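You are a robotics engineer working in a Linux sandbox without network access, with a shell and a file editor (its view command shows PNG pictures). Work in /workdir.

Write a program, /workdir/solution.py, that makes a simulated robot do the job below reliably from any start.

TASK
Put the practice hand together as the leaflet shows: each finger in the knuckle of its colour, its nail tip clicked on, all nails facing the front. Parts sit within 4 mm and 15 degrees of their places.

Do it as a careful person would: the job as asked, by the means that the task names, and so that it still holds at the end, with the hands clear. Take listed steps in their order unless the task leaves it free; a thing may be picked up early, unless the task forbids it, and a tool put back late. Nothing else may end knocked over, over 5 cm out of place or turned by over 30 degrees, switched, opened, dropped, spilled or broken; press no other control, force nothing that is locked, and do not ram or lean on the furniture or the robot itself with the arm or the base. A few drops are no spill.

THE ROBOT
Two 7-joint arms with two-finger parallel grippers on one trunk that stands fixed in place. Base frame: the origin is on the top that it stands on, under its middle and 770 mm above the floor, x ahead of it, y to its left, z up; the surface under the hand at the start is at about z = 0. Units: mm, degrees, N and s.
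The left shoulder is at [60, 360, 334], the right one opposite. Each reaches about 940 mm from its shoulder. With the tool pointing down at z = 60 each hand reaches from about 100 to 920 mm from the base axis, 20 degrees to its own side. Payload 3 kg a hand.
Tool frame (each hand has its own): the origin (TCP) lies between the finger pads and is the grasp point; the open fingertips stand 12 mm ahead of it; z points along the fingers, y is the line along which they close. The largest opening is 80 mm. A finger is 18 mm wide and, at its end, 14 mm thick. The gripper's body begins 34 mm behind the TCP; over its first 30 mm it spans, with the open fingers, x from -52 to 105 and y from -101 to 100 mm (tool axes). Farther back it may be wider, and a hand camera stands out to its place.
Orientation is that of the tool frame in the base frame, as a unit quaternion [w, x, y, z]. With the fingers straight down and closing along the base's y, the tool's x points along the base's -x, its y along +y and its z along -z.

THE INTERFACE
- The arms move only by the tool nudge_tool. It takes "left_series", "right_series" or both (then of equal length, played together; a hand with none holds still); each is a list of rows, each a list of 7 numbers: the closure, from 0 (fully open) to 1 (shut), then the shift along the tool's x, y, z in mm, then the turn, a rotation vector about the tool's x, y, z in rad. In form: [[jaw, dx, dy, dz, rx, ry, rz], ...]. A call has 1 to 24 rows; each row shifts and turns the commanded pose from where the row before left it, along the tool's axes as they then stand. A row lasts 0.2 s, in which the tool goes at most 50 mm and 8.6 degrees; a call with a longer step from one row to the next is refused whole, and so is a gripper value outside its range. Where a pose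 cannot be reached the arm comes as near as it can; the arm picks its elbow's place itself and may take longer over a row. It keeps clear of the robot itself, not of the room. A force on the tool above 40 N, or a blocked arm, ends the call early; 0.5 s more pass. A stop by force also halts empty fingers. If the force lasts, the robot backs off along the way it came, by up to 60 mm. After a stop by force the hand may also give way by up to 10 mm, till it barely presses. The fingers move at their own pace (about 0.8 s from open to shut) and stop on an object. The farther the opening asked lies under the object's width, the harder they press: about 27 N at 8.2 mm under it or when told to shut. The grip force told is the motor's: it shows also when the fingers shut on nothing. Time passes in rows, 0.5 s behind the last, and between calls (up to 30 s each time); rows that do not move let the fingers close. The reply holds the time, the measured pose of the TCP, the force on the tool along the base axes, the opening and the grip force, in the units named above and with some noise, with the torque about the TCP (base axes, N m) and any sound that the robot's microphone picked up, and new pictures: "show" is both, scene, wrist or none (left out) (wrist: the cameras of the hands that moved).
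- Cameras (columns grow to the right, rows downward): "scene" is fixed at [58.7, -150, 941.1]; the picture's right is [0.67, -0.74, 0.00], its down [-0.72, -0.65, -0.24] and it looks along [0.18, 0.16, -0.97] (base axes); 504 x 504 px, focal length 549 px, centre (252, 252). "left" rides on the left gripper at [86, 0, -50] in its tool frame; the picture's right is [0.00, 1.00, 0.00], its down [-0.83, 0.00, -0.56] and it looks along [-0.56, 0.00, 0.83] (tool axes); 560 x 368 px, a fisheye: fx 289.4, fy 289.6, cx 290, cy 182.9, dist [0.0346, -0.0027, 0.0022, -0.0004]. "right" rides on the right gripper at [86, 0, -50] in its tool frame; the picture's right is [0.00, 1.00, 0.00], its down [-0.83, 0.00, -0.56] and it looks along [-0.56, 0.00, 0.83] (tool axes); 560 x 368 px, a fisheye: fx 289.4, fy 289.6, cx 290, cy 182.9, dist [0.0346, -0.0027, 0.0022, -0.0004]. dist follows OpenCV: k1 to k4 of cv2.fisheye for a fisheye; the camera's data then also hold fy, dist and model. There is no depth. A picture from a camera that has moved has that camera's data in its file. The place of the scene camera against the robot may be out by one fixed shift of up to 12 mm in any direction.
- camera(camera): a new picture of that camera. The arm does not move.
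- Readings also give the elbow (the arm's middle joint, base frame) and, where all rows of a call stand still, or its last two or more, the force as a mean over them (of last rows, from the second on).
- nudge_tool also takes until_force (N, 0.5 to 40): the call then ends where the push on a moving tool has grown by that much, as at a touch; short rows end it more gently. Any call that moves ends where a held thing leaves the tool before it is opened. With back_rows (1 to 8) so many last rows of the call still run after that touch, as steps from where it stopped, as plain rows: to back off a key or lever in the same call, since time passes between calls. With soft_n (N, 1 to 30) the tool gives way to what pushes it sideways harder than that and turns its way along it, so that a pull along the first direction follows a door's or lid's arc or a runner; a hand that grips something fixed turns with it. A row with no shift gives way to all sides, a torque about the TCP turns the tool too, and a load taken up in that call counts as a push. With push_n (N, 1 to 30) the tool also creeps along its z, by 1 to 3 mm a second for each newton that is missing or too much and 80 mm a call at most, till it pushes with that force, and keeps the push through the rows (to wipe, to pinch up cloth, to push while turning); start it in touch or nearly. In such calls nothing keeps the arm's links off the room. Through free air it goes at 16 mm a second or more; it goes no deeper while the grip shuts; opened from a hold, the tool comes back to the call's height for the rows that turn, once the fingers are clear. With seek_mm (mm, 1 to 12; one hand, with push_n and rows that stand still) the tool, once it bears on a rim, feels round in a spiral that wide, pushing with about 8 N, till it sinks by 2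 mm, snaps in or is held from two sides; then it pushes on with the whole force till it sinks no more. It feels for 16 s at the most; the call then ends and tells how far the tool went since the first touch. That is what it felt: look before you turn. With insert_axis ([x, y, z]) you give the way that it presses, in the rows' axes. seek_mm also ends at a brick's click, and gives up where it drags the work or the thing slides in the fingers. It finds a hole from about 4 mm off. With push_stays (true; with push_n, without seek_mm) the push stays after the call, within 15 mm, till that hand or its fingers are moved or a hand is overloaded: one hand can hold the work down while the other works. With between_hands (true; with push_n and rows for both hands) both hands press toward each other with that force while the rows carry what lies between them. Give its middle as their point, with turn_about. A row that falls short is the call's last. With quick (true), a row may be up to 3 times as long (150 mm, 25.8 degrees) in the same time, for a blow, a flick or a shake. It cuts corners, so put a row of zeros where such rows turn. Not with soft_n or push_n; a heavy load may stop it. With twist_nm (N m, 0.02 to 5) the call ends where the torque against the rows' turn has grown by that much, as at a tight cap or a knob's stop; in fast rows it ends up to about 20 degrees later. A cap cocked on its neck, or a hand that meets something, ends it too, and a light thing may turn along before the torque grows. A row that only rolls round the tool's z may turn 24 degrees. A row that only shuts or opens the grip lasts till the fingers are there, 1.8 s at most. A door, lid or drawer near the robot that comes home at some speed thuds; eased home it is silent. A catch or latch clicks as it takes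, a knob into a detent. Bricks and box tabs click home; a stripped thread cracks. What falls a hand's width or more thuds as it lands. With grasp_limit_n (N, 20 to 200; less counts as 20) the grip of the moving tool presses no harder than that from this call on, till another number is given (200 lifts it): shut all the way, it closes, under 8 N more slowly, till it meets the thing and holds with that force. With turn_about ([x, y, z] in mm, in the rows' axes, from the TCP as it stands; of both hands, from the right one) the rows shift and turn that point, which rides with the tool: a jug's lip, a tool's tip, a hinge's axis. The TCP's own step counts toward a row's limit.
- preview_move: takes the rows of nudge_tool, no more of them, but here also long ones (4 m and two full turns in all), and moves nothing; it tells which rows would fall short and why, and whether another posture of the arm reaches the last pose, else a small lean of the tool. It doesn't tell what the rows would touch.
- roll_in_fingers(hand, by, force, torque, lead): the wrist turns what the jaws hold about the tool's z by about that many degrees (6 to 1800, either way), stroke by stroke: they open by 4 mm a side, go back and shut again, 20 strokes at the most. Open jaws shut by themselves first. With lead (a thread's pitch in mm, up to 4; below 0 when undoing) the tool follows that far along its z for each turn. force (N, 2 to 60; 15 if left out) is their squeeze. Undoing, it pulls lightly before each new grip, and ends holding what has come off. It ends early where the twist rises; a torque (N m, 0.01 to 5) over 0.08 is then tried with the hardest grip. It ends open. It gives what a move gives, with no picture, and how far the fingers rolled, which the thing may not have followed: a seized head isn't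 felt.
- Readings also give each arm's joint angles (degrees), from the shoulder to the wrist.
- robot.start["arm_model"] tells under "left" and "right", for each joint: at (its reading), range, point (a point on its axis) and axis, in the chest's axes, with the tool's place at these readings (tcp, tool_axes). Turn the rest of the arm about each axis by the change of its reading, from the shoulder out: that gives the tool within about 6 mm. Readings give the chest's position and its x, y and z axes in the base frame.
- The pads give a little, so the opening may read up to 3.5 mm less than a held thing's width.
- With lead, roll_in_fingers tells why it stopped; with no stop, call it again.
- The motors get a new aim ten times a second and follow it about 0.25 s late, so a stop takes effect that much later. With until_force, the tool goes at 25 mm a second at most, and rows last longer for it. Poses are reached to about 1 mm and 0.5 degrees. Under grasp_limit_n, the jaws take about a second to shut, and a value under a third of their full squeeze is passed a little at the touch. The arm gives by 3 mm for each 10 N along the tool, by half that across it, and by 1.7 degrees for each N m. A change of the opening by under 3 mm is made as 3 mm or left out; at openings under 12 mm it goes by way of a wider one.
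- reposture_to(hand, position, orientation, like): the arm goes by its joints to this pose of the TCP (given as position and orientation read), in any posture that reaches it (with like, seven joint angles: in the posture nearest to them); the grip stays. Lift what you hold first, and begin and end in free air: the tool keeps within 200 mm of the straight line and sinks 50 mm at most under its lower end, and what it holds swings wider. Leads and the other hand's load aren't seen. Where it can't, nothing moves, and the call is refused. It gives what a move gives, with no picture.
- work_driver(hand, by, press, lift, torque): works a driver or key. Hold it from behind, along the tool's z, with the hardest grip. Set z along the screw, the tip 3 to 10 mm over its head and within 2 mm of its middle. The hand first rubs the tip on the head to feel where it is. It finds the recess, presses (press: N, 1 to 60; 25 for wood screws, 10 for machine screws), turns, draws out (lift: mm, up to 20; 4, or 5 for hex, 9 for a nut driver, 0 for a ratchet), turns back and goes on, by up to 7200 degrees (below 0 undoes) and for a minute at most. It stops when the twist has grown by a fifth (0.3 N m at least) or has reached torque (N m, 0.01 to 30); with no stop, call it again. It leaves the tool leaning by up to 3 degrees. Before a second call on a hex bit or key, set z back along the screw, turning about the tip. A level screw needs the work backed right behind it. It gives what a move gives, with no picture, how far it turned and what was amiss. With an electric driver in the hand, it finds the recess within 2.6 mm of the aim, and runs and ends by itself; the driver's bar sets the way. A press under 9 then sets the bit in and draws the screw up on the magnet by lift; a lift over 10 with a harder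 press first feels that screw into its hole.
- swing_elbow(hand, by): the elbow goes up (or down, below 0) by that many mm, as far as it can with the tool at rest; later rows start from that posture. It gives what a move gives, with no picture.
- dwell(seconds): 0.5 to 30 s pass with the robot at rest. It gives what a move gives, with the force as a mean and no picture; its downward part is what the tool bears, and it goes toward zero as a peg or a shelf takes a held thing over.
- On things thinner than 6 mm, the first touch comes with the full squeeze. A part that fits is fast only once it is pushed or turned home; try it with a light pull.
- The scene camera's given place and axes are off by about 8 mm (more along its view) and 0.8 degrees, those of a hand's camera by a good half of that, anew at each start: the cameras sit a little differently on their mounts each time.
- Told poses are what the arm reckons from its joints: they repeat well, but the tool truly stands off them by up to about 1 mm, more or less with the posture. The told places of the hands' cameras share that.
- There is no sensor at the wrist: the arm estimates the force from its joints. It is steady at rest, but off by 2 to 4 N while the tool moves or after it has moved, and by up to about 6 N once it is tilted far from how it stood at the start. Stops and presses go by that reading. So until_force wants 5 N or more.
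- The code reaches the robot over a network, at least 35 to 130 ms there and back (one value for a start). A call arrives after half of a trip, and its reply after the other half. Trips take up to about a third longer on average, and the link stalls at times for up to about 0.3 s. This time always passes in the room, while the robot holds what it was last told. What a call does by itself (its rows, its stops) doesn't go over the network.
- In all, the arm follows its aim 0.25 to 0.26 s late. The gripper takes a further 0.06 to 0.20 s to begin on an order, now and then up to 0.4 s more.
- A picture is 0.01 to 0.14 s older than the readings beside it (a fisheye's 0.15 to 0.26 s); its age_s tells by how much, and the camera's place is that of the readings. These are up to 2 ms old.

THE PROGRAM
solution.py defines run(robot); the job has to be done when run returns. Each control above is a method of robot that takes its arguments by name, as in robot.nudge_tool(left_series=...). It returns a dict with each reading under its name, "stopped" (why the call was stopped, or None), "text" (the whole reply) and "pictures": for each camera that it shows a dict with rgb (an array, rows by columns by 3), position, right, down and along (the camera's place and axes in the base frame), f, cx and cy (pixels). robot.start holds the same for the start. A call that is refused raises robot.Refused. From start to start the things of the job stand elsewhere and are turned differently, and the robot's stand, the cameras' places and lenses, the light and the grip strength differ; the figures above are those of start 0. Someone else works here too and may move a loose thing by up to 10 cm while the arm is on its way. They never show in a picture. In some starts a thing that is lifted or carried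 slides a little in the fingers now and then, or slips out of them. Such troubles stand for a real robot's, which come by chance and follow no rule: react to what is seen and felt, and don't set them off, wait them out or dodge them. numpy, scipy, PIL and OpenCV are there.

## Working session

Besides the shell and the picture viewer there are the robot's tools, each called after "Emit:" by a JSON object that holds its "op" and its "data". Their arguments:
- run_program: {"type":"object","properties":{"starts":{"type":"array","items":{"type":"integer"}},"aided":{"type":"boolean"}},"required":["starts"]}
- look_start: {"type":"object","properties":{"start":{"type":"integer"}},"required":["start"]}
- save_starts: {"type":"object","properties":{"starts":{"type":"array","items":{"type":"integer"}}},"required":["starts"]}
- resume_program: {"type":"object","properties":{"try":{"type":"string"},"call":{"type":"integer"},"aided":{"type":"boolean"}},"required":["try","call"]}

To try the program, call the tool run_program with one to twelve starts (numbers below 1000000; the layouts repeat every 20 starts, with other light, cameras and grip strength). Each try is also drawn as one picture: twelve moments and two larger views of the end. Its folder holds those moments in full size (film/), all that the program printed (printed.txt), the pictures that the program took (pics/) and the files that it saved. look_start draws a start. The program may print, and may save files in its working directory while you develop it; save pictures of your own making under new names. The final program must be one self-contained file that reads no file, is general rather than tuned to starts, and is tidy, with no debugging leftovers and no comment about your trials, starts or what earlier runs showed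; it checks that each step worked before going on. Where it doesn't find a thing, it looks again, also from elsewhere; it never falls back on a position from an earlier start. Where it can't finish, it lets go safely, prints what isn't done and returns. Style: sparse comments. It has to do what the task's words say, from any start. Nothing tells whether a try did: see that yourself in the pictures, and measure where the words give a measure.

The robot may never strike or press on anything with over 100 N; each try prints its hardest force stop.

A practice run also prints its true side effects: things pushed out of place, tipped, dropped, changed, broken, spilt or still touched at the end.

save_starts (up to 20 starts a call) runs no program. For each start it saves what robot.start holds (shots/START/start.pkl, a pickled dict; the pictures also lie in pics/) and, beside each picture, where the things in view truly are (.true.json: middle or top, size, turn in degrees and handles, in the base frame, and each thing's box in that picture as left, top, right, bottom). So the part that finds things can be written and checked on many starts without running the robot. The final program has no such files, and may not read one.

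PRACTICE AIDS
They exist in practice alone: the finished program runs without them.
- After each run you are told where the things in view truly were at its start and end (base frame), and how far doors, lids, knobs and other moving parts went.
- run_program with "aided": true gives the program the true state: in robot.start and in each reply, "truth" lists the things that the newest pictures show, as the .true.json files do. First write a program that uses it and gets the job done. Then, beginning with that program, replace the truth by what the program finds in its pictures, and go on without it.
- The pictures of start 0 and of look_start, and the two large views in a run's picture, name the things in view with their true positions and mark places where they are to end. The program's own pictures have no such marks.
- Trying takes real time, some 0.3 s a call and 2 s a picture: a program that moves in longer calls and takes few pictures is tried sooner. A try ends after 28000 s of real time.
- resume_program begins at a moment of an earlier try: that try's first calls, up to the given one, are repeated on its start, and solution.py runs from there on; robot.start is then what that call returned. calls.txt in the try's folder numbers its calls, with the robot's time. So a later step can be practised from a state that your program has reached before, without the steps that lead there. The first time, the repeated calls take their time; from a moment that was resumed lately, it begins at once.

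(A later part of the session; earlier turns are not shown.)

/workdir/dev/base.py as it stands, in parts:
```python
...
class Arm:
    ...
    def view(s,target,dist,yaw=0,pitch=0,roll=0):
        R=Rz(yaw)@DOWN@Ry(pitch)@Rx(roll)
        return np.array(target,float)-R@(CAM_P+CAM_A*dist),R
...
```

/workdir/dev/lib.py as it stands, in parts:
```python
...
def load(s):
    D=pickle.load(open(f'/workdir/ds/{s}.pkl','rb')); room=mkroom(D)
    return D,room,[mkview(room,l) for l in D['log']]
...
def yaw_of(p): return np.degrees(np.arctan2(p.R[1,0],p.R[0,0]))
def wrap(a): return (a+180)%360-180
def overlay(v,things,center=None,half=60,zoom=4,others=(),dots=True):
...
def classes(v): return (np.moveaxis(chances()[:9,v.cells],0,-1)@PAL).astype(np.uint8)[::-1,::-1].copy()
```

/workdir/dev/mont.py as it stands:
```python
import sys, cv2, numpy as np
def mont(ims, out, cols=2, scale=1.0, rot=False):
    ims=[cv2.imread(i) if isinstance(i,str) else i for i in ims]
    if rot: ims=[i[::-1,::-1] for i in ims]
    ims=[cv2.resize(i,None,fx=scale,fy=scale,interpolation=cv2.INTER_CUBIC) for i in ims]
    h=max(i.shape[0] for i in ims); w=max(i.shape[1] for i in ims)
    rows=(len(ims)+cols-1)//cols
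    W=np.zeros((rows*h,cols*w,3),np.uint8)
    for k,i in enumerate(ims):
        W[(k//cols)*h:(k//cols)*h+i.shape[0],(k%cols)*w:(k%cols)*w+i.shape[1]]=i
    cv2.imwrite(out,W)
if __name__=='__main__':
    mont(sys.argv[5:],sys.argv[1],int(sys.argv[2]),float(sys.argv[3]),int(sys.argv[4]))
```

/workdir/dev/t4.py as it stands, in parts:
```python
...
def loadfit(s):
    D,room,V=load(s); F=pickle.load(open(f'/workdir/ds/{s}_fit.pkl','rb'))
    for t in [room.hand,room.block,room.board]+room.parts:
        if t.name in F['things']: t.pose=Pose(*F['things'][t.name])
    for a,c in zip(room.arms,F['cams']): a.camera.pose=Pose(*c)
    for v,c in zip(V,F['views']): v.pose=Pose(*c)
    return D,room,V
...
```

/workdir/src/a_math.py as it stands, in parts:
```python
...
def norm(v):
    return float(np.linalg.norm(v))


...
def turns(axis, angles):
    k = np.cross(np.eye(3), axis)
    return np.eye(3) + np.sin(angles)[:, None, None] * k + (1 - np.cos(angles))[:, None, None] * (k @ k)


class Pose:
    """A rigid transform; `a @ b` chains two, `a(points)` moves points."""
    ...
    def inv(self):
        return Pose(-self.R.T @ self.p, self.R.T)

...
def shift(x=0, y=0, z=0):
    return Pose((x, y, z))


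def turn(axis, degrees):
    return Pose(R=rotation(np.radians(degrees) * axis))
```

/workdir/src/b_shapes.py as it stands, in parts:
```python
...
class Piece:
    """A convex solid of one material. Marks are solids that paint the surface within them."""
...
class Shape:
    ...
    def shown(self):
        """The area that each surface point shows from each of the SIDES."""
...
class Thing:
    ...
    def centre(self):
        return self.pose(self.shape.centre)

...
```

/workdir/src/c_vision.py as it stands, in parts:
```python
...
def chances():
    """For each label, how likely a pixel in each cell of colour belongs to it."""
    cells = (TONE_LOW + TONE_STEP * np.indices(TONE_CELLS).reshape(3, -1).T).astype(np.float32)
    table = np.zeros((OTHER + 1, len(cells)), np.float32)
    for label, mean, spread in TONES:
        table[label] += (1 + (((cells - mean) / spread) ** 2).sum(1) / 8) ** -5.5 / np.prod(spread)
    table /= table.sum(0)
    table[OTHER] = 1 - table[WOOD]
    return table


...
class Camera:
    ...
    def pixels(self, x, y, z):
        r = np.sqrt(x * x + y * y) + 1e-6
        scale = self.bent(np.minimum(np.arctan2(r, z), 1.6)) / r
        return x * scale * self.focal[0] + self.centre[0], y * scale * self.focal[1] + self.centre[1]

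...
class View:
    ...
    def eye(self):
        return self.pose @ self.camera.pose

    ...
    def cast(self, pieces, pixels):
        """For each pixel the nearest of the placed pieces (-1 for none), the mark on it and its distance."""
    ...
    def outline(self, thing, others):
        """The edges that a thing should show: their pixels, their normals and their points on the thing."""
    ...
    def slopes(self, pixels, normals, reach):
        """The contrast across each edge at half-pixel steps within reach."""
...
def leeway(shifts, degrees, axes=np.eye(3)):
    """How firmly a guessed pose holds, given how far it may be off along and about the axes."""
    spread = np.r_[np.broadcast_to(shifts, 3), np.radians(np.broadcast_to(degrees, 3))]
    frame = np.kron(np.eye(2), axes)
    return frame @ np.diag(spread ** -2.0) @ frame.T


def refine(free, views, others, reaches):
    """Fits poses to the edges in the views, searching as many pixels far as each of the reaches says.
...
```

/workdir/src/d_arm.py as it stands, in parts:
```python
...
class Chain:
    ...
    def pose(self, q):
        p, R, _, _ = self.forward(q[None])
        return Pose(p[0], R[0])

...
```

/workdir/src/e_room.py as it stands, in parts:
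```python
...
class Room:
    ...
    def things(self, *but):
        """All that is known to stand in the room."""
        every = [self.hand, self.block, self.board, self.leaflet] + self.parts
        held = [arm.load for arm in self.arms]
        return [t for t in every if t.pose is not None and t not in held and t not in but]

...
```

```bash
cd /workdir && cat > src/c_zsearch.py <<'EOF'


# Searching the pictures for things, by the colours that their shapes would show.

Match = namedtuple("Match", "score shares thing")
REWARD = np.array([2, 1.6, 3, 2, 10, 10, 10, 10, 10, 2], np.float32)
WORK_AREA = np.stack(np.meshgrid(np.arange(90, 560, 3.0), np.arange(-480, 481, 3.0)), -1)


class Sight:
    """A view, less what known things hide in it."""

    def __init__(self, view, things):
        self.view, self.eye = view, view.eye
        grid = np.stack(np.meshgrid(*(np.arange(1.5, n, 4) for n in view.camera.size)), -1)
        pieces = [(piece, t.pose) for t in (*things, view.gripper) for piece in t.shape.pieces]
        self.depth = view.cast(pieces, grid.reshape(-1, 2))[2].reshape(grid.shape[:2]).astype(np.float32) + 2
        self.depth[[0, -1]] = self.depth[:, [0, -1]] = 0

    def read(self, x, y, z):
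        """The colour cells at points in the camera's frame, and whether the points are in sight."""
        u, v = (np.clip(w + 0.5, 0, n - 1).astype(np.int32)
                for w, n in zip(self.view.camera.pixels(x, y, z), self.view.camera.size))
        return self.view.cells[v, u], x * x + y * y + z * z < self.depth[v // 4, u // 4] ** 2


def agreement(shape, R, p, sights, count=2000):
    """For many poses: a score, and for each label the share of its area that shows that colour."""
    stride = 1 + len(shape.points) // count
    points, labels = shape.points[::stride].T.astype(np.float32), shape.labels[::stride]
    hits, areas = np.zeros((2, len(p), len(labels)), np.float32)
    for sight in sights:
        side = ((np.einsum("nji,nj->ni", R, sight.eye.p - p) - shape.centre) @ SIDES.T).argmax(1)
        turned = (sight.eye.R.T @ R).astype(np.float32).transpose(1, 0, 2)
        cells, seen = sight.read(*(turned @ points + sight.eye.inv(p).T.astype(np.float32)[..., None]))
        area = shape.shown[side, ::stride] * seen
        hits, areas = hits + area * chances()[labels, cells], areas + area
    hits, areas = (stride * a @ np.eye(OTHER + 1, dtype=np.float32)[labels] for a in (hits, areas))
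    return hits @ REWARD - areas.sum(1), hits / (areas + 20)


def stacked(poses):
    return np.array([pose.R for pose in poses]), np.array([pose.p for pose in poses])


def polished(thing, R, p, sights, jitter):
    """Improves each pose by trying small changes: shifts, turns about the vertical and about its own z."""
    shape, random, tries = thing.shape, np.random.default_rng(0), 24
    for scale in np.geomspace(1, 0.15, 10):
        change = random.normal(size=(len(p), tries, 5)) * jitter * scale
        change[:, 0] = 0
        change = change.reshape(-1, 5)
        centres = np.repeat(p + R @ shape.centre, tries, 0) + change[:, :3]
        R = turns(Z, np.radians(change[:, 3])) @ np.repeat(R, tries, 0) @ turns(Z, np.radians(change[:, 4]))
        p = centres - R @ shape.centre
        best = agreement(shape, R, p, sights, 400)[0].reshape(-1, tries).argmax(1) + np.arange(0, len(p), tries)
        R, p = R[best], p[best]
    return [Match(score, shares, thing.at(Pose(*pose)))
            for score, shares, *pose in zip(*agreement(shape, R, p, sights), p, R)]


def search(thing, groups, sights, jitter, keep):
    """Polishes the best pose from each of the most promising groups of poses; best first."""
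    found = []
    for R, p in groups:
        score = agreement(thing.shape, R, p, sights, 120)[0]
        found.append((score.max(), R[score.argmax()], p[score.argmax()]))
    found = sorted(found, key=lambda f: -f[0])[:keep]
    if not found:
        return []
    matches = polished(thing, np.array([f[1] for f in found]), np.array([f[2] for f in found]), sights, jitter)
    return sorted(matches, key=lambda m: -m.score)


def spots(sights, labels, height, size):
    """Places at a height where a patch of that size has these labels in all pictures; most distinct first."""
    points = np.c_[WORK_AREA.reshape(-1, 2), np.full(WORK_AREA.size // 2, height)]
    chance = chances()[labels].sum(0)
    total, count = np.zeros((2, len(points)))
    for sight in sights:
        cells, seen = sight.read(*sight.eye.inv(points).T.astype(np.float32))
        total, count = total + seen * chance[cells], count + seen
    mean = (total / (count + 0.3)).reshape(WORK_AREA.shape[:2])
    mean = cv2.GaussianBlur(mean, (0, 0), size / 12) - 0.5 * cv2.GaussianBlur(mean, (0, 0), size / 2.5)
    peaks = (mean == cv2.dilate(mean, np.ones((size // 3 | 1,) * 2))) & (mean > 0.25)
    return points[peaks.ravel()][np.argsort(-mean[peaks])]


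def around(radius):
    return [shift()] + [turn(Z, a) @ shift(radius) @ turn(Z, -a) for a in range(0, 360, 60)]


def stances(part, in_block):
    """The ways a part may stand, and lie, at the origin."""
    foot = 0 if part.is_tip or in_block else ROOT_PEG
    yaws, rolls = (range(0, 360, 30), (0, 60, 90, 120, 180, 240, 270, 300)) if part.is_tip else ([0], [0])
    standing = [spot @ shift(z=foot) @ turn(Z, yaw) for spot in around(3.5) for yaw in yaws]
    lying = [shift(z=part.radius + 0.3) @ turn(Z, heading) @ turn(Y, 90) @ turn(Z, roll) @ shift(z=-f * part.length)
             for heading in range(0, 360, 20) for roll in rolls for f in (0.3, 0.5, 0.7)]
    return stacked(standing), stacked(lying)


def assign(matches):
    """The poses of the best matches by name, at most one for a place."""
    def within(a, b):
        return a.shape.gap(a.pose.inv([b.centre]))[0] < 2

    taken = {}
    for _, _, thing in sorted(matches, key=lambda m: -m.score):
        if thing.name not in taken and not any(within(thing, t) or within(t, thing) for t in taken.values()):
            taken[thing.name] = thing
    return {name: thing.pose for name, thing in taken.items()}


def find_bases(things, views):
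    sights = [Sight(view, []) for view in views]
    R, p = stacked([spot @ turn(Z, yaw) for spot in around(14) for yaw in range(0, 360, 12)])
    groups = [(R, p + spot * (1, 1, 0)) for spot in spots(sights, [DARK, SKIN], 15, 100)[:7]]
    matches = [match for thing in things for match in search(thing, groups, sights, (6, 6, 0, 6, 0), 4)]
    return assign([match for match in matches if match.shares[DARK] > 0.55])


def find_leaflet(leaflet, views, others):
    """Tells the leaflet by the lower part of its print and the table before it."""
    sheet = [(x, y, z) for x in (-210, 210) for y, z in ((0, 0), (60, 119), (9, 0))]
    foot = Thing(leaflet.name, Shape([Piece(OTHER, sheet, leaflet.shape.pieces[0].marks),
                                      Piece(WOOD, box((-210, 210), (-40, 0), (0, 0.5)))], 15))
    groups = [stacked([shift(x, y) @ turn(Z, yaw) for x in range(340, 700, 15) for y in range(-320, 321, 25)])
              for yaw in range(-130, -49, 8)]
    matches = search(foot, groups, [Sight(view, others) for view in views], (12, 30, 0, 6, 0), 4)
    return assign([match for match in matches if min(match.shares[[DARK, OTHER]]) > 0.4])


def find_parts(parts, views, others, bases):
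    """Looks for loose parts on the table and on the bases."""
    def beyond(base, points):
        return base.shape.pieces[0].gap(base.pose.inv(points * (1, 1, 0) + 6 * Z))

    sights = [Sight(view, others) for view in views]
    places = []
    for base, height in [(None, 9), (None, 27)] + [(base, 9) for base in bases]:
        top = base.shape.pieces[0].corners[:, 2].max() if base else 0
        found = spots(sights, [SKIN, RED, YELLOW, GREEN, BLUE, PURPLE], top + height, 16)
        there = beyond(base, found) < 6 if base else np.min([beyond(b, found) for b in bases], axis=0) > -4
        places += [(np.r_[spot[:2], top], int(top > HAND_BASE)) for spot in found[there][:20]]
    matches = []
    for part in parts:
        ways = [stances(part, False), stances(part, True)]
        groups = [(R, p + spot) for spot, in_block in places for R, p in ways[in_block]]
        matches += [match for match in search(part, groups, sights, (2.5, 2.5, 0.7, 10, 15), 7)
                    if match.shares[SKIN] > 0.5 and match.shares[part.digit.colour] > 0.12]
    global LAST; LAST = matches
    return assign(matches)
EOF
cd dev; cat > t14.py <<'EOF'
from t4 import *
import pickle,lib
def go(s):
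    D,room,V=loadfit(s); T=D['truth']; t0=time.time()
    room.leaflet.pose=shift(*T['leaflet']['centre'][:2])@turn(Z,T['leaflet']['yaw'])@shift(y=-96.5)
    for p in room.parts: p.pose=None
    over=[v for v in V if v.tag=='over']
    bases=[t for t in (room.hand,room.block,room.board) if t.pose is not None]
    M=find_parts(room.parts,over,room.things(),bases)
    out=[]
    for p in room.parts:
        if p.name not in M: out.append(p.name[:3]+' MISSING'); continue
        m=[m for m in lib.LAST if m.thing.pose is M[p.name]][0]; c=np.array(T[p.name]['centre']); e=norm(m.thing.centre-c)
        lying=m.thing.pose.R[2,2]<.5
        out.append('%s%s%s %d/%d%s'%(p.name[:2],'L' if lying else '',' BAD%d'%e if e>5 else '',100*m.shares[SKIN],100*m.shares[p.digit.colour],'/%d'%wrap(yaw_of(m.thing.pose)-T[p.name]['yaw']) if p.is_tip and not lying else ''))
    print(s,'%.1fs'%(time.time()-t0),' '.join(out),flush=True)
    pickle.dump({n:(m.p,m.R) for n,m in M.items()},open(f'/workdir/ds/{s}_found.pkl','wb'))
for s in map(int,sys.argv[1:]): go(s)
EOF
(python t14.py 0 1 2 3 4 5 6 7 8 9 > /tmp/a.txt 2>&1 &  python t14.py 10 11 12 13 14 15 16 17 18 19 > /tmp/b.txt 2>&1; wait); cat /tmp/a.txt /tmp/b.txt | cut -c1-220
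```

```text
0 3.2s mid MISSING ri 79/58 in 75/37 li 77/36 th 81/58 miL BAD543 78/50 ri 56/88/1 inL BAD5 60/37 li 75/55/-39 th 79/86/-8
1 4.4s mi 81/79 ri 82/49 in 79/36 li 80/61 thL BAD578 55/72 mi 77/84/3 riL BAD13 59/35 in 77/58/-33 li 82/72/-12 thL BAD566 57/41
2 3.2s mi 76/79 ri 78/65 in 69/39 li 75/46 thL BAD582 57/64 mi 65/61/-44 ri 63/87/-8 in 63/79/-18 li 77/55/-45 thL BAD588 59/44
3 4.5s mi 86/84 ri 87/54 in 82/39 li 82/63 th 82/58 mi 81/87/4 riL BAD7 76/33 in 76/67/-19 li 79/60/-21 th 84/81/-19
4 5.0s mi 84/74 ri 85/50 in 83/12 li 84/58 thL 71/86 miL 90/68 riL BAD13 66/31 in 79/60/-15 li 82/59/-17 th 84/73/-31
5 4.9s mi 86/75 ri 84/59 in 85/25 li 81/65 thL 70/76 miL BAD8 76/27 riL BAD14 53/32 in 75/70/3 liL BAD6 82/33 th 75/64/-39
6 3.0s mi 78/83 ri 79/65 in 70/45 li 76/38 thL 72/88 miL 59/49 ri 60/89/-8 in 57/76/-19 liL 69/39 th 79/78/-18
7 2.3s mi 82/66 ri 83/47 in 77/49 li 81/43 th 75/46 miL 75/46 ri 74/84/0 inL 78/40 li 87/60/-20 th 85/81/-3
8 4.5s mi 80/80 ri 82/58 in 79/36 li 79/49 thL 60/75 miL BAD11 52/41 riL 70/48 in 58/82/-17 liL 79/30 thL BAD14 61/28
9 4.4s mi 83/81 ri 83/56 in 82/14 li 81/56 th 76/50 mi 75/85/9 ri 62/84/-2 in 74/76/-16 li 80/70/-17 thL BAD11 73/59
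10 4.7s mi 84/84 ri 86/64 in 78/40 li 83/60 th 81/71 mi 74/89/9 riL 79/44 in 73/74/-15 li 78/64/-20 th 81/83/-17
11 3.8s mi 82/82 ri 84/63 in 76/37 li 83/47 th 79/35 mi 70/83/13 ri 65/84/-4 in 66/80/-15 li 82/69/-22 th BAD9 76/38/75
12 4.2s mi 81/80 ri 82/57 in 74/40 li 78/54 thL 63/84 miL 63/67 ri 66/86/-7 in 65/72/-20 li 78/64/-22 th 81/82/-19
13 3.2s mi 79/84 ri 79/60 in 75/43 li 74/51 th 79/67 mi 65/90/1 ri 56/86/-18 in 56/68/-27 li 73/52/-47 th 72/68/-29
14 4.6s mi 86/83 ri 85/61 in 85/26 li 83/59 th 81/78 mi 72/83/13 ri 66/85/-6 in 70/79/-17 liL 87/50 thL 84/76
15 3.9s mi 83/82 ri 84/58 in 77/25 li 82/56 th 81/70 miL BAD13 68/55 riL 81/19 in 62/68/-28 liL 72/54 thL BAD13 67/16
16 4.1s mi 81/75 ri 80/63 in 76/32 li 78/53 th 81/70 miL 76/80 ri 66/82/-18 ind MISSING li 83/62/-29 th 80/73/-29
17 4.4s mi 81/84 ri 80/61 in 78/40 li 79/56 thL 75/84 miL BAD13 64/55 ri 65/84/-6 inL 58/74 li 78/63/-19 thL BAD16 62/36
18 4.4s mi 84/84 ri 84/69 in 80/23 li 79/56 th 80/61 miL 82/27 ri 64/85/-12 in 68/70/-21 li 80/55/-26 th 80/88/0
19 3.8s mi 80/83 ri 78/55 in 75/41 li 74/52 thL 70/82 miL BAD14 63/31 riL BAD7 68/36 in 62/77/-17 liL 80/52 th 70/74/-19
```

```bash
cd /workdir/dev; cat > t15.py <<'EOF'
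from t4 import *
ims=[]
for s,name in ((1,'thumb finger'),(2,'index nail tip'),(5,'ring nail tip'),(15,'thumb nail tip'),(16,'index nail tip')):
    D,room,V=loadfit(s); T=D['truth']; F=pickle.load(open(f'/workdir/ds/{s}_found.pkl','rb'))
    p=[p for p in room.parts if p.name==name][0]
    p.pose=Pose(*F[name]) if name in F else None
    c=np.array(T[name]['centre']); print(s,name,c,p.centre if p.pose else None)
    vs=[v for v in V if v.tag=='over' and v.side==('left' if p.is_tip else 'right')]
    for v in vs:
        ims.append(overlay(v,[p] if p.pose else [],c,24,5))
        k=v.rgb; v.rgb=classes(v)[::-1,::-1,::-1]; ims.append(overlay(v,[],c,24,5)); v.rgb=k
mont(ims,'/workdir/v/a.png',6,1)
EOF
python t15.py
```

```text
1 thumb finger [346. 368.  10.] [ 221.72 -196.36   23.43]
2 index nail tip [ 324. -235.   31.] [ 324.59 -236.9    30.27]
5 ring nail tip [ 279. -194.   31.] [ 269.86 -199.12   20.35]
15 thumb nail tip [ 241. -198.   21.] [ 227.74 -198.82   21.64]
16 index nail tip [ 302. -240.   20.] None
```

View /workdir/v/a.png

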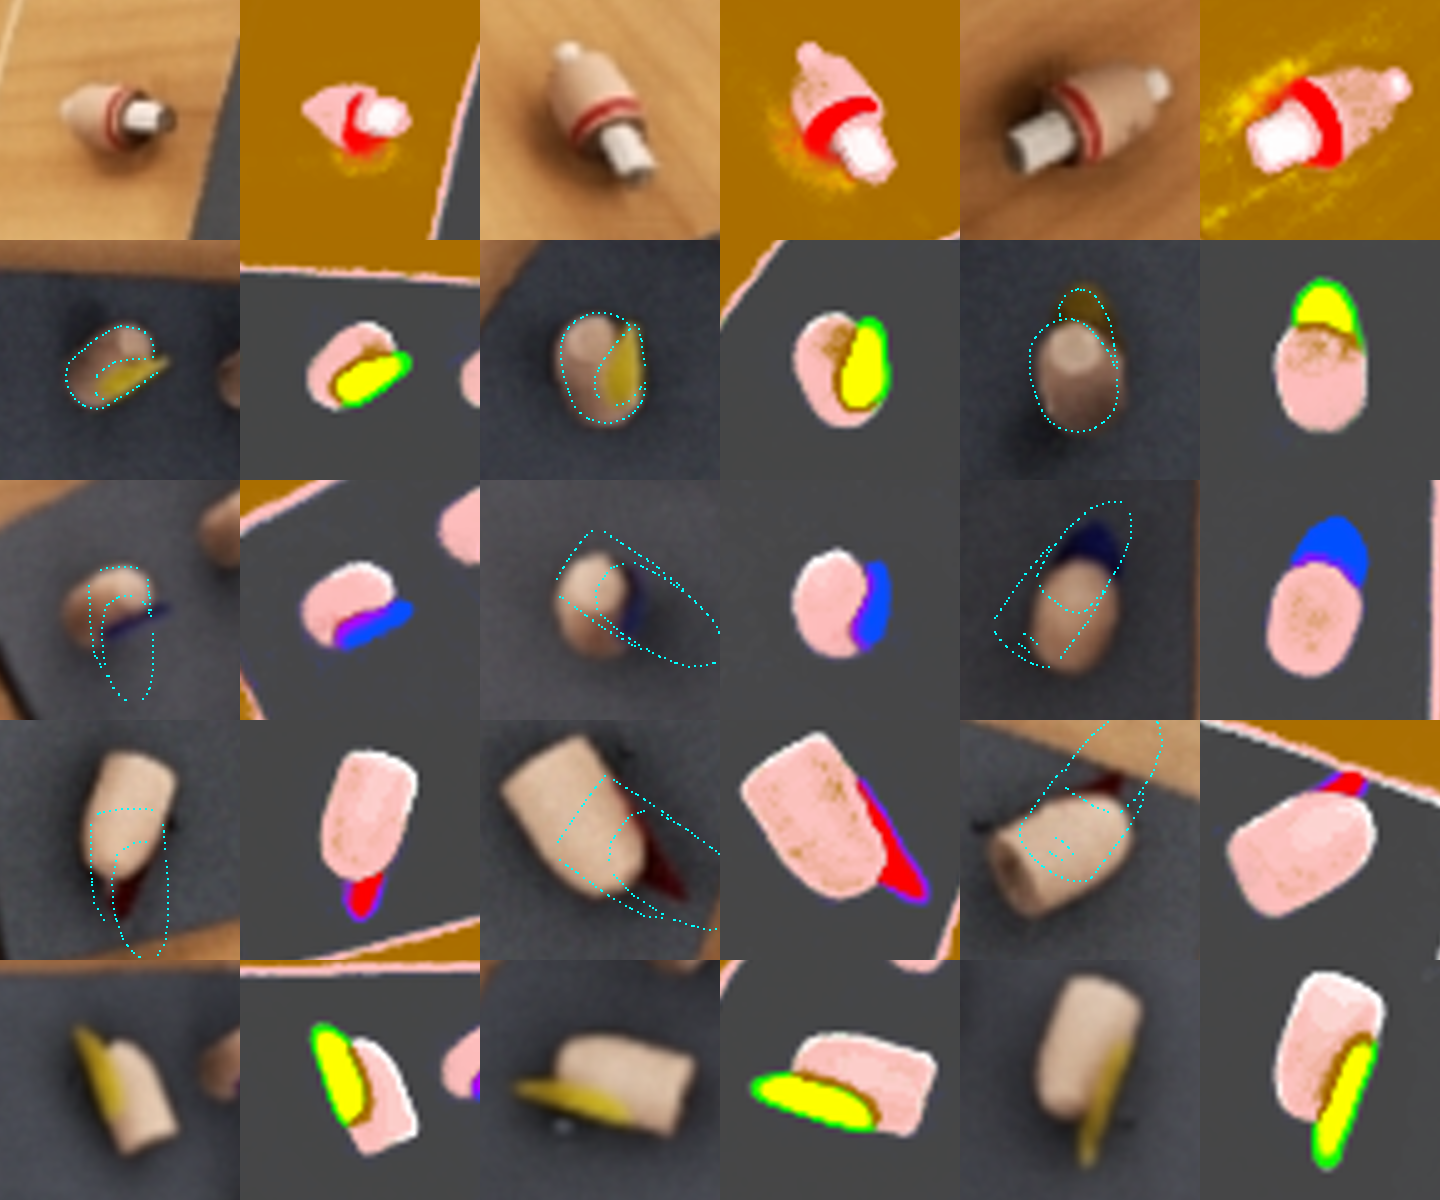

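```bash
cd /workdir && python - <<'EOF'
s=open('src/c_zsearch.py').read()
s=s.replace("REWARD = np.array([2, 1.6, 3, 2, 10, 10, 10, 10, 10, 2], np.float32)","REWARD = np.array([2, 2, 3, 2, 3, 3, 3, 3, 3, 2], np.float32)")
s=s.replace("""    return hits @ REWARD - areas.sum(1), hits / (areas + 20)""","""    score = hits @ REWARD - areas.sum(1)
    coloured = (hits[:, RED:OTHER].sum(1) + 1) / (areas[:, RED:OTHER].sum(1) + 1)
    return np.minimum(score, score * np.minimum(1, coloured / 0.25)), hits / (areas + 20)""")
open('src/c_zsearch.py','w').write(s)
EOF
cd dev; (python t14.py 0 1 2 3 4 5 6 7 8 9 > /tmp/a.txt 2>&1 &  python t14.py 10 11 12 13 14 15 16 17 18 19 > /tmp/b.txt 2>&1; wait); cat /tmp/a.txt /tmp/b.txt | cut -c1-220
```

```text
0 3.0s mi 80/80 ri 79/57 in 73/35 li 76/37 th 83/57 miL 72/73 ri 62/86/-2 inL 66/71 li 77/74/-15 th 81/84/-10
1 4.2s mi 83/59 ri 83/43 in 80/32 li 81/58 thL 62/78 mi 79/82/-2 rin MISSING ind MISSING li 81/73/-7 th 84/91/-4
2 2.9s mi 78/67 ri 79/67 in 70/40 li 74/41 thL 66/78 mi 70/80/-5 ri 65/86/-8 in 63/80/-17 li 84/71/-19 thL 64/72
3 4.2s mi 88/81 ri 87/56 in 84/34 li 83/61 th 84/53 mi 82/87/3 riL 88/75 in 78/68/-19 li 81/72/-5 th 86/82/-19
4 4.6s mi 85/66 ri 87/44 ind MISSING li 86/50 thL 72/88 miL 91/72 ri 79/75/-2 ind MISSING li 86/52/-23 th 88/91/-6
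5 4.6s mi 87/69 ri 85/54 in 85/23 li 83/58 thL 67/81 miL 86/76 ri 76/76/-4 in 77/44/29 liL 88/65 th 88/87/-13
6 2.8s mi 79/73 ri 79/65 in 71/44 li 75/36 thL 72/87 miL 63/76 ri 61/89/-8 in 63/75/-19 lit MISSING th 81/77/-20
7 2.3s mi 83/63 ri 83/38 in 76/48 li 82/42 th 75/42 miL 77/44 ri 74/84/1 inL 79/38 li 87/61/-15 th 86/79/-10
8 4.5s mi 82/73 ri 83/57 in 80/31 li 80/48 thL 60/75 mi 63/90/9 riL 67/70 in 64/77/-18 liL 72/44 th BAD10 62/31/33
9 4.4s mi 85/66 ri 84/56 in 79/20 li 82/53 th 75/50 mi 78/84/9 ri 66/83/-2 in 76/74/-15 li 84/72/-10 thL BAD11 75/63
10 4.5s mi 85/79 ri 87/46 in 79/36 li 85/54 th 81/72 mi 77/86/-6 riL 84/82 in 74/72/-16 li 80/75/-8 th 82/88/3
11 3.7s mi 83/75 ri 84/62 in 78/33 li 83/47 th 79/32 mi 79/80/-8 ri 67/85/-5 in 71/75/-19 li 82/76/-3 thL 84/69
12 3.8s mi 82/82 ri 82/58 in 76/43 li 78/49 thL 65/84 miL 75/81 ri 69/82/-8 in 68/69/-20 li 81/70/-16 th 83/88/-2
13 2.9s mi 80/79 ri 79/60 in 74/42 li 76/52 th 80/62 mi 66/89/0 ri 57/85/-18 in 59/81/-2 li 74/77/-8 th 77/84/-11
14 4.1s mi 87/79 ri 88/52 in 85/26 li 84/55 th 83/71 mi 78/79/-7 ri 66/84/-7 in 73/76/-17 liL 87/52 thL 86/72
15 3.7s mi 83/80 ri 85/56 in 77/25 li 82/52 th 81/67 mi 78/83/-2 riL BAD187 68/44 in 65/85/-4 liL BAD188 83/34 thL 82/58
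16 3.8s mi 82/72 ri 82/58 in 76/35 li 79/49 th 82/66 miL 76/73 ri 69/79/-20 inL 69/56 li 84/75/-14 th 83/86/-5
17 4.3s mi 85/67 ri 80/56 in 79/40 li 80/58 thL 73/83 mi 77/79/-21 ri 67/83/-1 inL 66/77 li 80/69/-9 th 68/63/58
18 4.3s mi 84/83 ri 84/71 in 81/21 li 79/53 th 79/62 miL 82/72 ri 69/81/-12 in 67/78/-8 li 81/68/-9 th 82/86/-2
19 3.8s mi 81/83 ri 79/51 in 77/38 li 74/50 thL 70/82 mi 69/87/-1 riL 79/81 in 65/74/-18 liL 80/52 th 76/89/0
```

```bash
cd /workdir/dev; cat > t15.py <<'EOF'
from t4 import *
import lib
ims=[]
for s,name in eval(sys.argv[1]):
    D,room,V=loadfit(s); T=D['truth']; F=pickle.load(open(f'/workdir/ds/{s}_found.pkl','rb'))
    room.leaflet.pose=shift(*T['leaflet']['centre'][:2])@turn(Z,T['leaflet']['yaw'])@shift(y=-96.5)
    for p in room.parts: p.pose=None
    p=[p for p in room.parts if p.name==name][0]
    find_parts([p],[v for v in V if v.tag=='over'],room.things(),[room.hand,room.block,room.board])
    p.pose=Pose(*F[name]) if name in F else None
    c=np.array(T[name]['centre']); print(s,name,c,[(round(m.score),m.thing.centre.round().tolist(),m.shares[[SKIN,p.digit.colour]].round(2).tolist()) for m in lib.LAST[:4]])
    print('    there:',[(n,Pose(*f).p.round().tolist()) for n,f in F.items() if norm(f[0]-c)<30])
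    vs=[v for v in V if v.tag=='over' and v.side==('left' if p.is_tip else 'right')]
    for v in vs:
        ims.append(overlay(v,[p] if p.pose else [],c,24,4))
        k=v.rgb; v.rgb=classes(v)[::-1,::-1,::-1]; ims.append(overlay(v,[],c,24,4)); v.rgb=k
mont(ims,'/workdir/v/a.png',6,1)
EOF
python t15.py "((1,'ring nail tip'),(4,'index finger'),(6,'little nail tip'),(8,'thumb nail tip'),(15,'ring nail tip'),(9,'thumb nail tip'))" | cut -c1-330
```

```text
1 ring nail tip [ 286. -165.   31.] []
    there: []
4 index finger [317. 182.  40.] []
    there: []
6 little nail tip [ 303. -296.   20.] [(150, [256.0, -225.0, 20.0], [0.6000000238418579, 0.14000000059604645])]
    there: []
8 thumb nail tip [ 228. -207.   21.] [(369, [224.0, -209.0, 31.0], [0.6299999952316284, 0.3100000023841858]), (52, [213.0, -208.0, 20.0], [0.6000000238418579, 0.28999999165534973]), (-114, [209.0, 356.0, 9.0], [0.5899999737739563, 0.23999999463558197]), (-153, [211.0, 351.0, 10.0], [0.5899999737739563, 0.23000000417232513])]
    there: [('thumb nail tip', [224.0, -209.0, 12.0])]
15 ring nail tip [ 288. -122.    8.] [(1019, [315.0, 238.0, 29.0], [0.7799999713897705, 0.3400000035762787]), (816, [338.0, -302.0, 20.0], [0.6899999976158142, 0.4399999976158142]), (463, [236.0, -196.0, 21.0], [0.7599999904632568, 0.14000000059604645])]
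    there: [('little nail tip', [269.0, -118.0, 8.0])]
9 thumb nail tip [ 235. -195.   21.] [(1495, [236.0, -198.0, 10.0], [0.7599999904632568, 0.6299999952316284]), (907, [230.0, -195.0, 28.0], [0.6700000166893005, 0.6000000238418579]), (722, [299.0, 326.0, 12.0], [0.6700000166893005, 0.3499999940395355]), (619, [302.0, 314.0, 11.0], [0.7099999785423279, 0.4000000059604645])]
    there: [('thumb nail tip', [218.0, -203.0, 10.0])]
```

View /workdir/v/a.png

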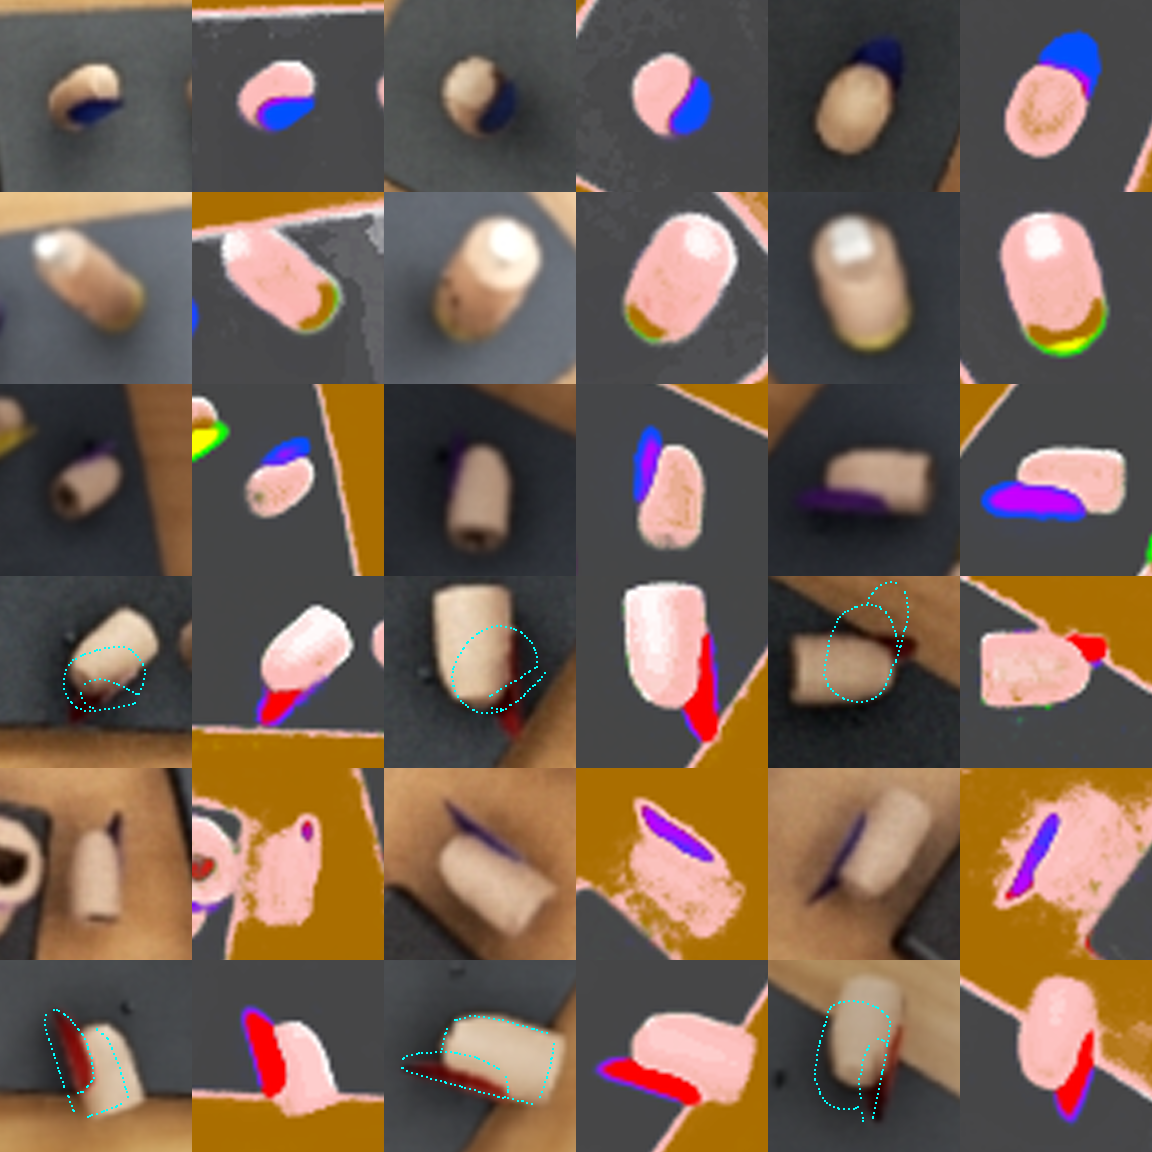

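```bash
cd /workdir && python - <<'EOF'
s=open('src/c_zsearch.py').read()
s=s.replace("""    return np.minimum(score, score * np.minimum(1, coloured / 0.25)), hits / (areas + 20)""","""    return score - 0.7 * areas.sum(1) * np.maximum(0, 1 - coloured / 0.25), hits / (areas + 20)""")
s=s.replace("""        side = ((np.einsum("nji,nj->ni", R, sight.eye.p - p) - shape.centre) @ SIDES.T).argmax(1)
""","""        eye = np.einsum("nji,nj->ni", R, sight.eye.p - p) - shape.centre
""")
s=s.replace("""        area = shape.shown[side, ::stride] * seen
""","""        nearness = (300 / np.linalg.norm(eye, axis=1, keepdims=True).clip(shape.radius * 3)) ** 2
        area = shape.shown[(eye @ SIDES.T).argmax(1), ::stride] * seen * nearness.astype(np.float32)
""")
s=s.replace("""                    if match.shares[SKIN] > 0.5 and match.shares[part.digit.colour] > 0.12]""","""                    if match.shares[SKIN] > 0.5 and match.shares[part.digit.colour] > 0.08
                    and all(base.shape.gap(base.pose.inv([match.thing.centre]))[0] > 3 for base in bases)]""")
open('src/c_zsearch.py','w').write(s)
s=open('dev/t14.py').read()
s=s.replace("over=[v for v in V if v.tag=='over']","over=[v for v in V if v.tag=='over' or os.environ.get('ALL')]")
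s=s.replace("        out.append('%s%s%s %d","        if e>4 or m.shares[SKIN]<.6 or m.shares[p.digit.colour]<.25: out.append('%s%s%s %d")
open('dev/t14.py','w').write(s)
EOF
cd dev; (python t14.py $(seq 0 19) > /tmp/a.txt 2>&1 &  ALL=1 python t14.py $(seq 0 19) > /tmp/b.txt 2>&1; wait); cat /tmp/a.txt /tmp/b.txt | cut -c1-220
```

```text
0 3.3s 
1 4.5s in 79/23 thL 56/77
2 3.0s 
3 4.5s 
4 4.8s in 80/16
5 4.7s in 82/19
6 2.9s 
7 2.3s 
8 4.1s thL 59/68 liL 72/44 th BAD10 62/29/33
9 4.1s in 78/17 th BAD10 67/56/74
10 4.4s 
11 3.7s 
12 4.0s 
13 3.1s ri 59/82/-19
14 4.3s in 85/20
15 4.0s in 76/20 riL BAD186 71/38 liL BAD188 82/39
16 4.3s 
17 4.5s 
18 4.3s in 78/18
19 3.8s 
0 5.6s inL 59/84
1 8.6s 
2 5.4s 
3 10.0s 
4 10.0s 
5 9.2s 
6 6.8s 
7 3.3s 
8 9.0s thL 59/82 mi 57/93/-6 in 55/90/-6 thL BAD11 50/29
9 8.7s 
10 10.4s 
11 8.1s 
12 8.0s 
13 6.3s in 57/85/-18
14 10.2s 
15 8.0s 
16 9.4s 
17 8.2s th 71/47/46
18 9.2s 
19 7.4s 
```

```bash
cd /workdir && python - <<'EOF'
s=open('src/c_vision.py').read()
s=s.replace("""    table[OTHER] = 1 - table[WOOD]
""","""    table[OTHER] = 1 - table[WOOD]
    table[SKIN] += 0.7 * table[WHITE]
""")
open('src/c_vision.py','w').write(s)
EOF
cd dev; (ALL=1 python t14.py $(seq 0 9) > /tmp/a.txt 2>&1 &  ALL=1 python t14.py $(seq 10 19) > /tmp/b.txt 2>&1; wait); cat /tmp/a.txt /tmp/b.txt | awk 'NF>2' | cut -c1-220
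cat > t16.py <<'EOF'
from t4 import *
def loadfound(s):
    D,room,V=loadfit(s); T=D['truth']; F=pickle.load(open(f'/workdir/ds/{s}_found.pkl','rb'))
    room.leaflet.pose=shift(*T['leaflet']['centre'][:2])@turn(Z,T['leaflet']['yaw'])@shift(y=-96.5)
    for p in room.parts: p.pose=Pose(*F[p.name]) if p.name in F else None
    return D,room,V
if __name__=='__main__':
  ims=[]
  for s in range(20):
    D,room,V=loadfound(s); T=D['truth']; out=[]
    for p in room.tips:
        vs=[v for v in V if v.tag=='board'][-2:]
        y0=wrap(yaw_of(p.pose)-T[p.name]['yaw']); up=p.pose.R[2,2]>.5; P0=p.pose
        m=refine({p:leeway((3,3,.5),(1,1,15)) if up else leeway((3,3,1),(8,8,20),np.eye(3))},vs,room.things(p),(6,4,3,2))
        out.append('%s %d>%d m%d'%(p.name[:2],y0,wrap(yaw_of(p.pose)-T[p.name]['yaw']),100*m) if up else '%sL m%d t%d'%(p.name[:2],100*m,np.degrees(np.arcsin(p.pose.R[2,2]))))
        if (s,p.name[:2]) in ((17,'th'),(2,'in'),(13,'ri'),(8,'th')): ims+=[overlay(v,[p],p.centre,40,4) for v in vs]; print(T[p.name])
    print(s,' | '.join(out))
  mont(ims,'/workdir/v/a.png',4,1)
EOF
python t16.py
```

```text
7 4.2s thu MISSING
0 miL m84 t0 | ri -1>0 m89 | inL m92 t0 | li -8>0 m83 | th -10>0 m83
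1 mi -1>0 m90 | ri 0>-2 m92 | in -14>0 m89 | li -4>0 m95 | th 7>0 m81
{'name': 'yellow nail tip', 'centre': [324.0, -235.0, 31.0], 'size': [17.0, 18.0, 38.0], 'yaw': -81.0, 'tilt': 0, 'foot_top_z': [12.0, 50.0]}
2 mi -14>0 m95 | ri -4>-1 m82 | in -7>0 m81 | li -11>0 m92 | thL m93 t0
3 mi -21>-1 m86 | riL m87 t-1 | in -5>-1 m74 | li -5>0 m83 | th 0>1 m80
4 miL m86 t-1 | ri -3>1 m74 | in -3>1 m66 | li -5>0 m83 | th -5>0 m75
5 miL m86 t-1 | ri -4>2 m64 | in -10>0 m73 | liL m92 t-3 | th -5>0 m86
6 miL m83 t0 | ri -4>-3 m86 | in -3>0 m84 | liL m86 t-2 | th 11>-1 m87
7 miL m90 t-2 | ri 1>1 m82 | inL m78 t-1 | li -14>0 m85 | th 5>1 m77
{'name': 'red nail tip', 'centre': [228.0, -207.0, 21.0], 'size': [19.0, 20.0, 38.0], 'yaw': -153.0, 'tilt': 91, 'foot_top_z': [9.0, 33.0]}
8 mi 9>0 m89 | riL m86 t-1 | in -7>0 m89 | liL m83 t0 | thL m92 t0
9 mi -2>0 m79 | ri -5>-1 m83 | in -5>-1 m78 | li -10>0 m82 | thL m88 t1
10 mi -14>0 m92 | riL m89 t-1 | in -7>-1 m87 | li -9>0 m95 | th 13>0 m83
11 mi -10>0 m93 | ri -3>-3 m79 | in -8>0 m81 | li -9>2 m90 | thL m91 t0
12 miL m88 t0 | ri -2>-2 m90 | in -13>0 m84 | li -11>1 m93 | th 4>0 m86
{'name': 'blue nail tip', 'centre': [306.0, -173.0, 31.0], 'size': [17.0, 18.0, 38.0], 'yaw': -92.0, 'tilt': 0, 'foot_top_z': [12.0, 50.0]}
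13 mi -20>-1 m90 | ri 2>-1 m81 | in -3>0 m87 | li -8>0 m95 | th 2>0 m83
14 mi -14>0 m91 | ri -1>-2 m96 | in -4>0 m76 | liL m87 t0 | thL m93 t0
15 mi -22>0 m88 | riL m82 t-1 | in -4>0 m87 | liL m87 t0 | thL m91 t-1
16 miL m89 t-1 | ri 2>-1 m86 | inL m96 t0 | li -7>1 m92 | th 7>0 m85
{'name': 'red nail tip', 'centre': [223.0, -211.0, 21.0], 'size': [19.0, 20.0, 38.0], 'yaw': 160.0, 'tilt': 91, 'foot_top_z': [9.0, 33.0]}
17 mi -10>0 m86 | ri -3>-1 m76 | inL m89 t0 | li -8>0 m81 | thL m83 t0
18 miL m91 t-2 | ri 2>-4 m79 | in -4>-1 m78 | li -8>1 m93 | th -1>-2 m85
19 mi -13>0 m86 | riL m83 t-1 | in -7>-2 m81 | liL m84 t1 | th 11>0 m81
```

View /workdir/v/a.png

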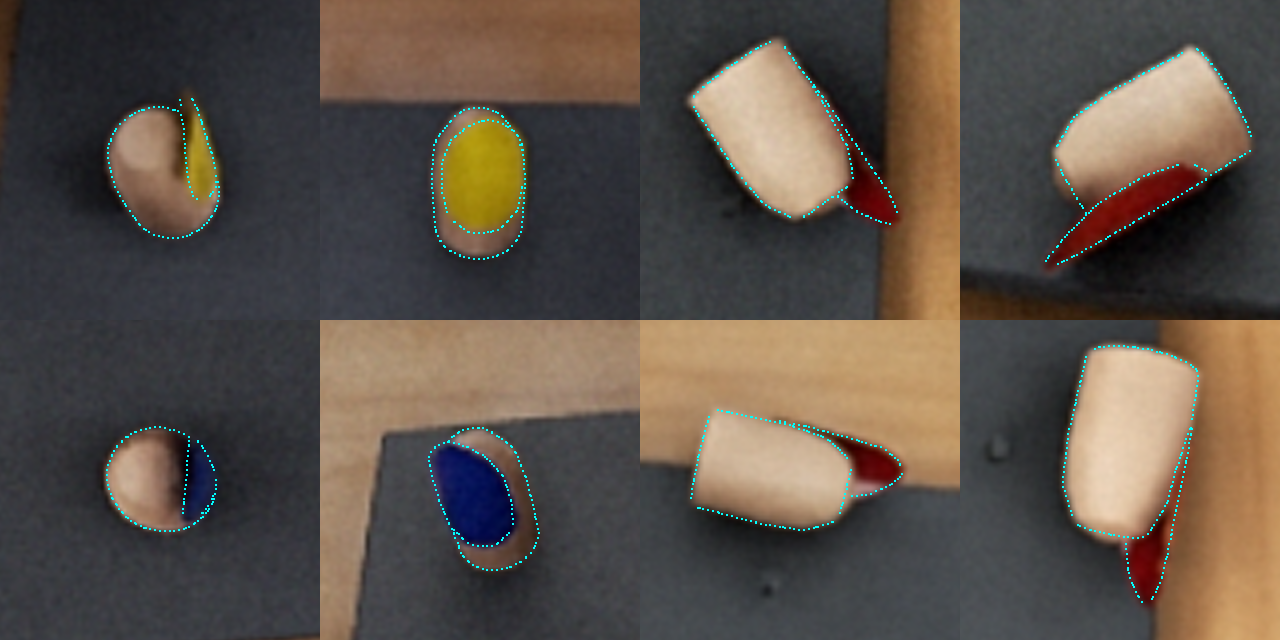

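```bash
cd /workdir/dev; cat > t17.py <<'EOF'
from t16 import *
def peg_of(p): return Thing('peg',Shape([p.shape.pieces[2]],2),p.pose)
def yawscore(p,vs,others):
    peg=peg_of(p); sc=[]
    for yaw in range(0,360,15):
        peg.pose=p.pose@turn(Z,yaw); tot=[]
        for v in vs:
            o=v.outline(peg,others)
            if o is None: continue
            sl=v.slopes(o.pixels,o.normals,1)
            tot.append(np.log(8+sl[:,2]))
        sc.append(np.concatenate(tot).mean() if tot else 0)
    return np.array(sc)
if __name__=='__main__':
  ims=[]
  for s in map(int,sys.argv[1:]):
    D,room,V=loadfound(s); T=D['truth']; out=[]
    for p in room.fingers:
        if p.pose is None or p.pose.R[2,2]<.5: continue
        vs=sorted([v for v in V if v.side=='right'],key=lambda v:norm(v.eye.p-p.centre))[:2]
        if not vs: continue
        t0=time.time()
        refine({p:leeway((3,3,.5),(1,1,.1))},vs,room.things(p),(4,2,2))
        p.pose=p.pose@turn(Z,T[p.name]['yaw']-yaw_of(p.pose))
        sc=yawscore(p,vs,room.things(p)); k=sc.argmax(); far=np.abs(wrap(15*(np.arange(24)-k)))>31
        out.append('%s %d (%.2f)'%(p.name[:2],wrap(15*k),sc[k]-sc[far].max()))
        if len(ims)<24: ims+=[overlay(v,[],p.pose((0,0,p.length+4)),16,6) for v in vs[:1]]
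    print(s,' | '.join(out),round(time.time()-t0,2))
  mont(ims,'/workdir/v/a.png',8,1)
EOF
python t17.py $(seq 0 19)
```

```text
0 mi 0 (0.34) | ri 0 (0.27) | in 0 (0.22) | li 0 (0.35) | th 0 (0.20) 0.18
1 mi 0 (0.29) | ri -15 (0.19) | in 0 (0.31) | li 0 (0.13) 0.17
2 mi 0 (0.34) | ri 0 (0.23) | in 0 (0.33) | li 0 (0.26) 0.19
3 mi 15 (0.18) | ri 0 (0.38) | in 0 (0.06) | li 0 (0.41) | th 0 (0.26) 0.19
4 mi -15 (0.03) | ri 0 (0.36) | in 15 (0.07) | li -15 (0.17) 0.1
5 mi 0 (0.14) | ri -15 (0.14) | in 0 (0.27) | li 0 (0.14) 0.19
6 mi 0 (0.14) | ri 0 (0.43) | in 0 (0.34) | li -15 (0.07) 0.1
7  0.24
8 mi 0 (0.20) | ri -15 (0.11) | in 0 (0.24) | li 15 (0.16) 0.21
9 mi 0 (0.28) | ri -15 (0.10) | in 0 (0.24) | li 15 (0.05) | th 0 (0.15) 0.19
10 mi 0 (0.14) | ri 0 (0.32) | in 0 (0.33) | li 15 (0.21) | th 0 (0.20) 0.2
11 mi -15 (0.16) | ri 0 (0.23) | in 0 (0.38) | li 15 (0.03) | th 0 (0.23) 0.18
12 mi 0 (0.16) | ri 0 (0.27) | in 0 (0.33) | li 0 (0.23) 0.2
13 mi 0 (0.34) | ri 0 (0.41) | in 0 (0.35) | li -15 (0.12) | th 0 (0.23) 0.19
14 mi 0 (0.30) | ri 0 (0.23) | in 0 (0.21) | li 0 (0.32) | th -15 (0.15) 0.22
15 mi 0 (0.40) | ri 0 (0.26) | in 135 (0.17) | li 0 (0.36) | th 0 (0.31) 0.21
16 mi 0 (0.41) | ri 0 (0.30) | in 0 (0.27) | li 0 (0.38) | th 0 (0.23) 0.18
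17 mi 0 (0.31) | ri 0 (0.22) | in 0 (0.35) | li 0 (0.30) 0.2
18 mi 0 (0.48) | ri 0 (0.28) | in 0 (0.25) | li 0 (0.47) | th 0 (0.25) 0.2
19 mi 0 (0.33) | ri -15 (0.20) | in 0 (0.24) | li 0 (0.23) 0.18
```

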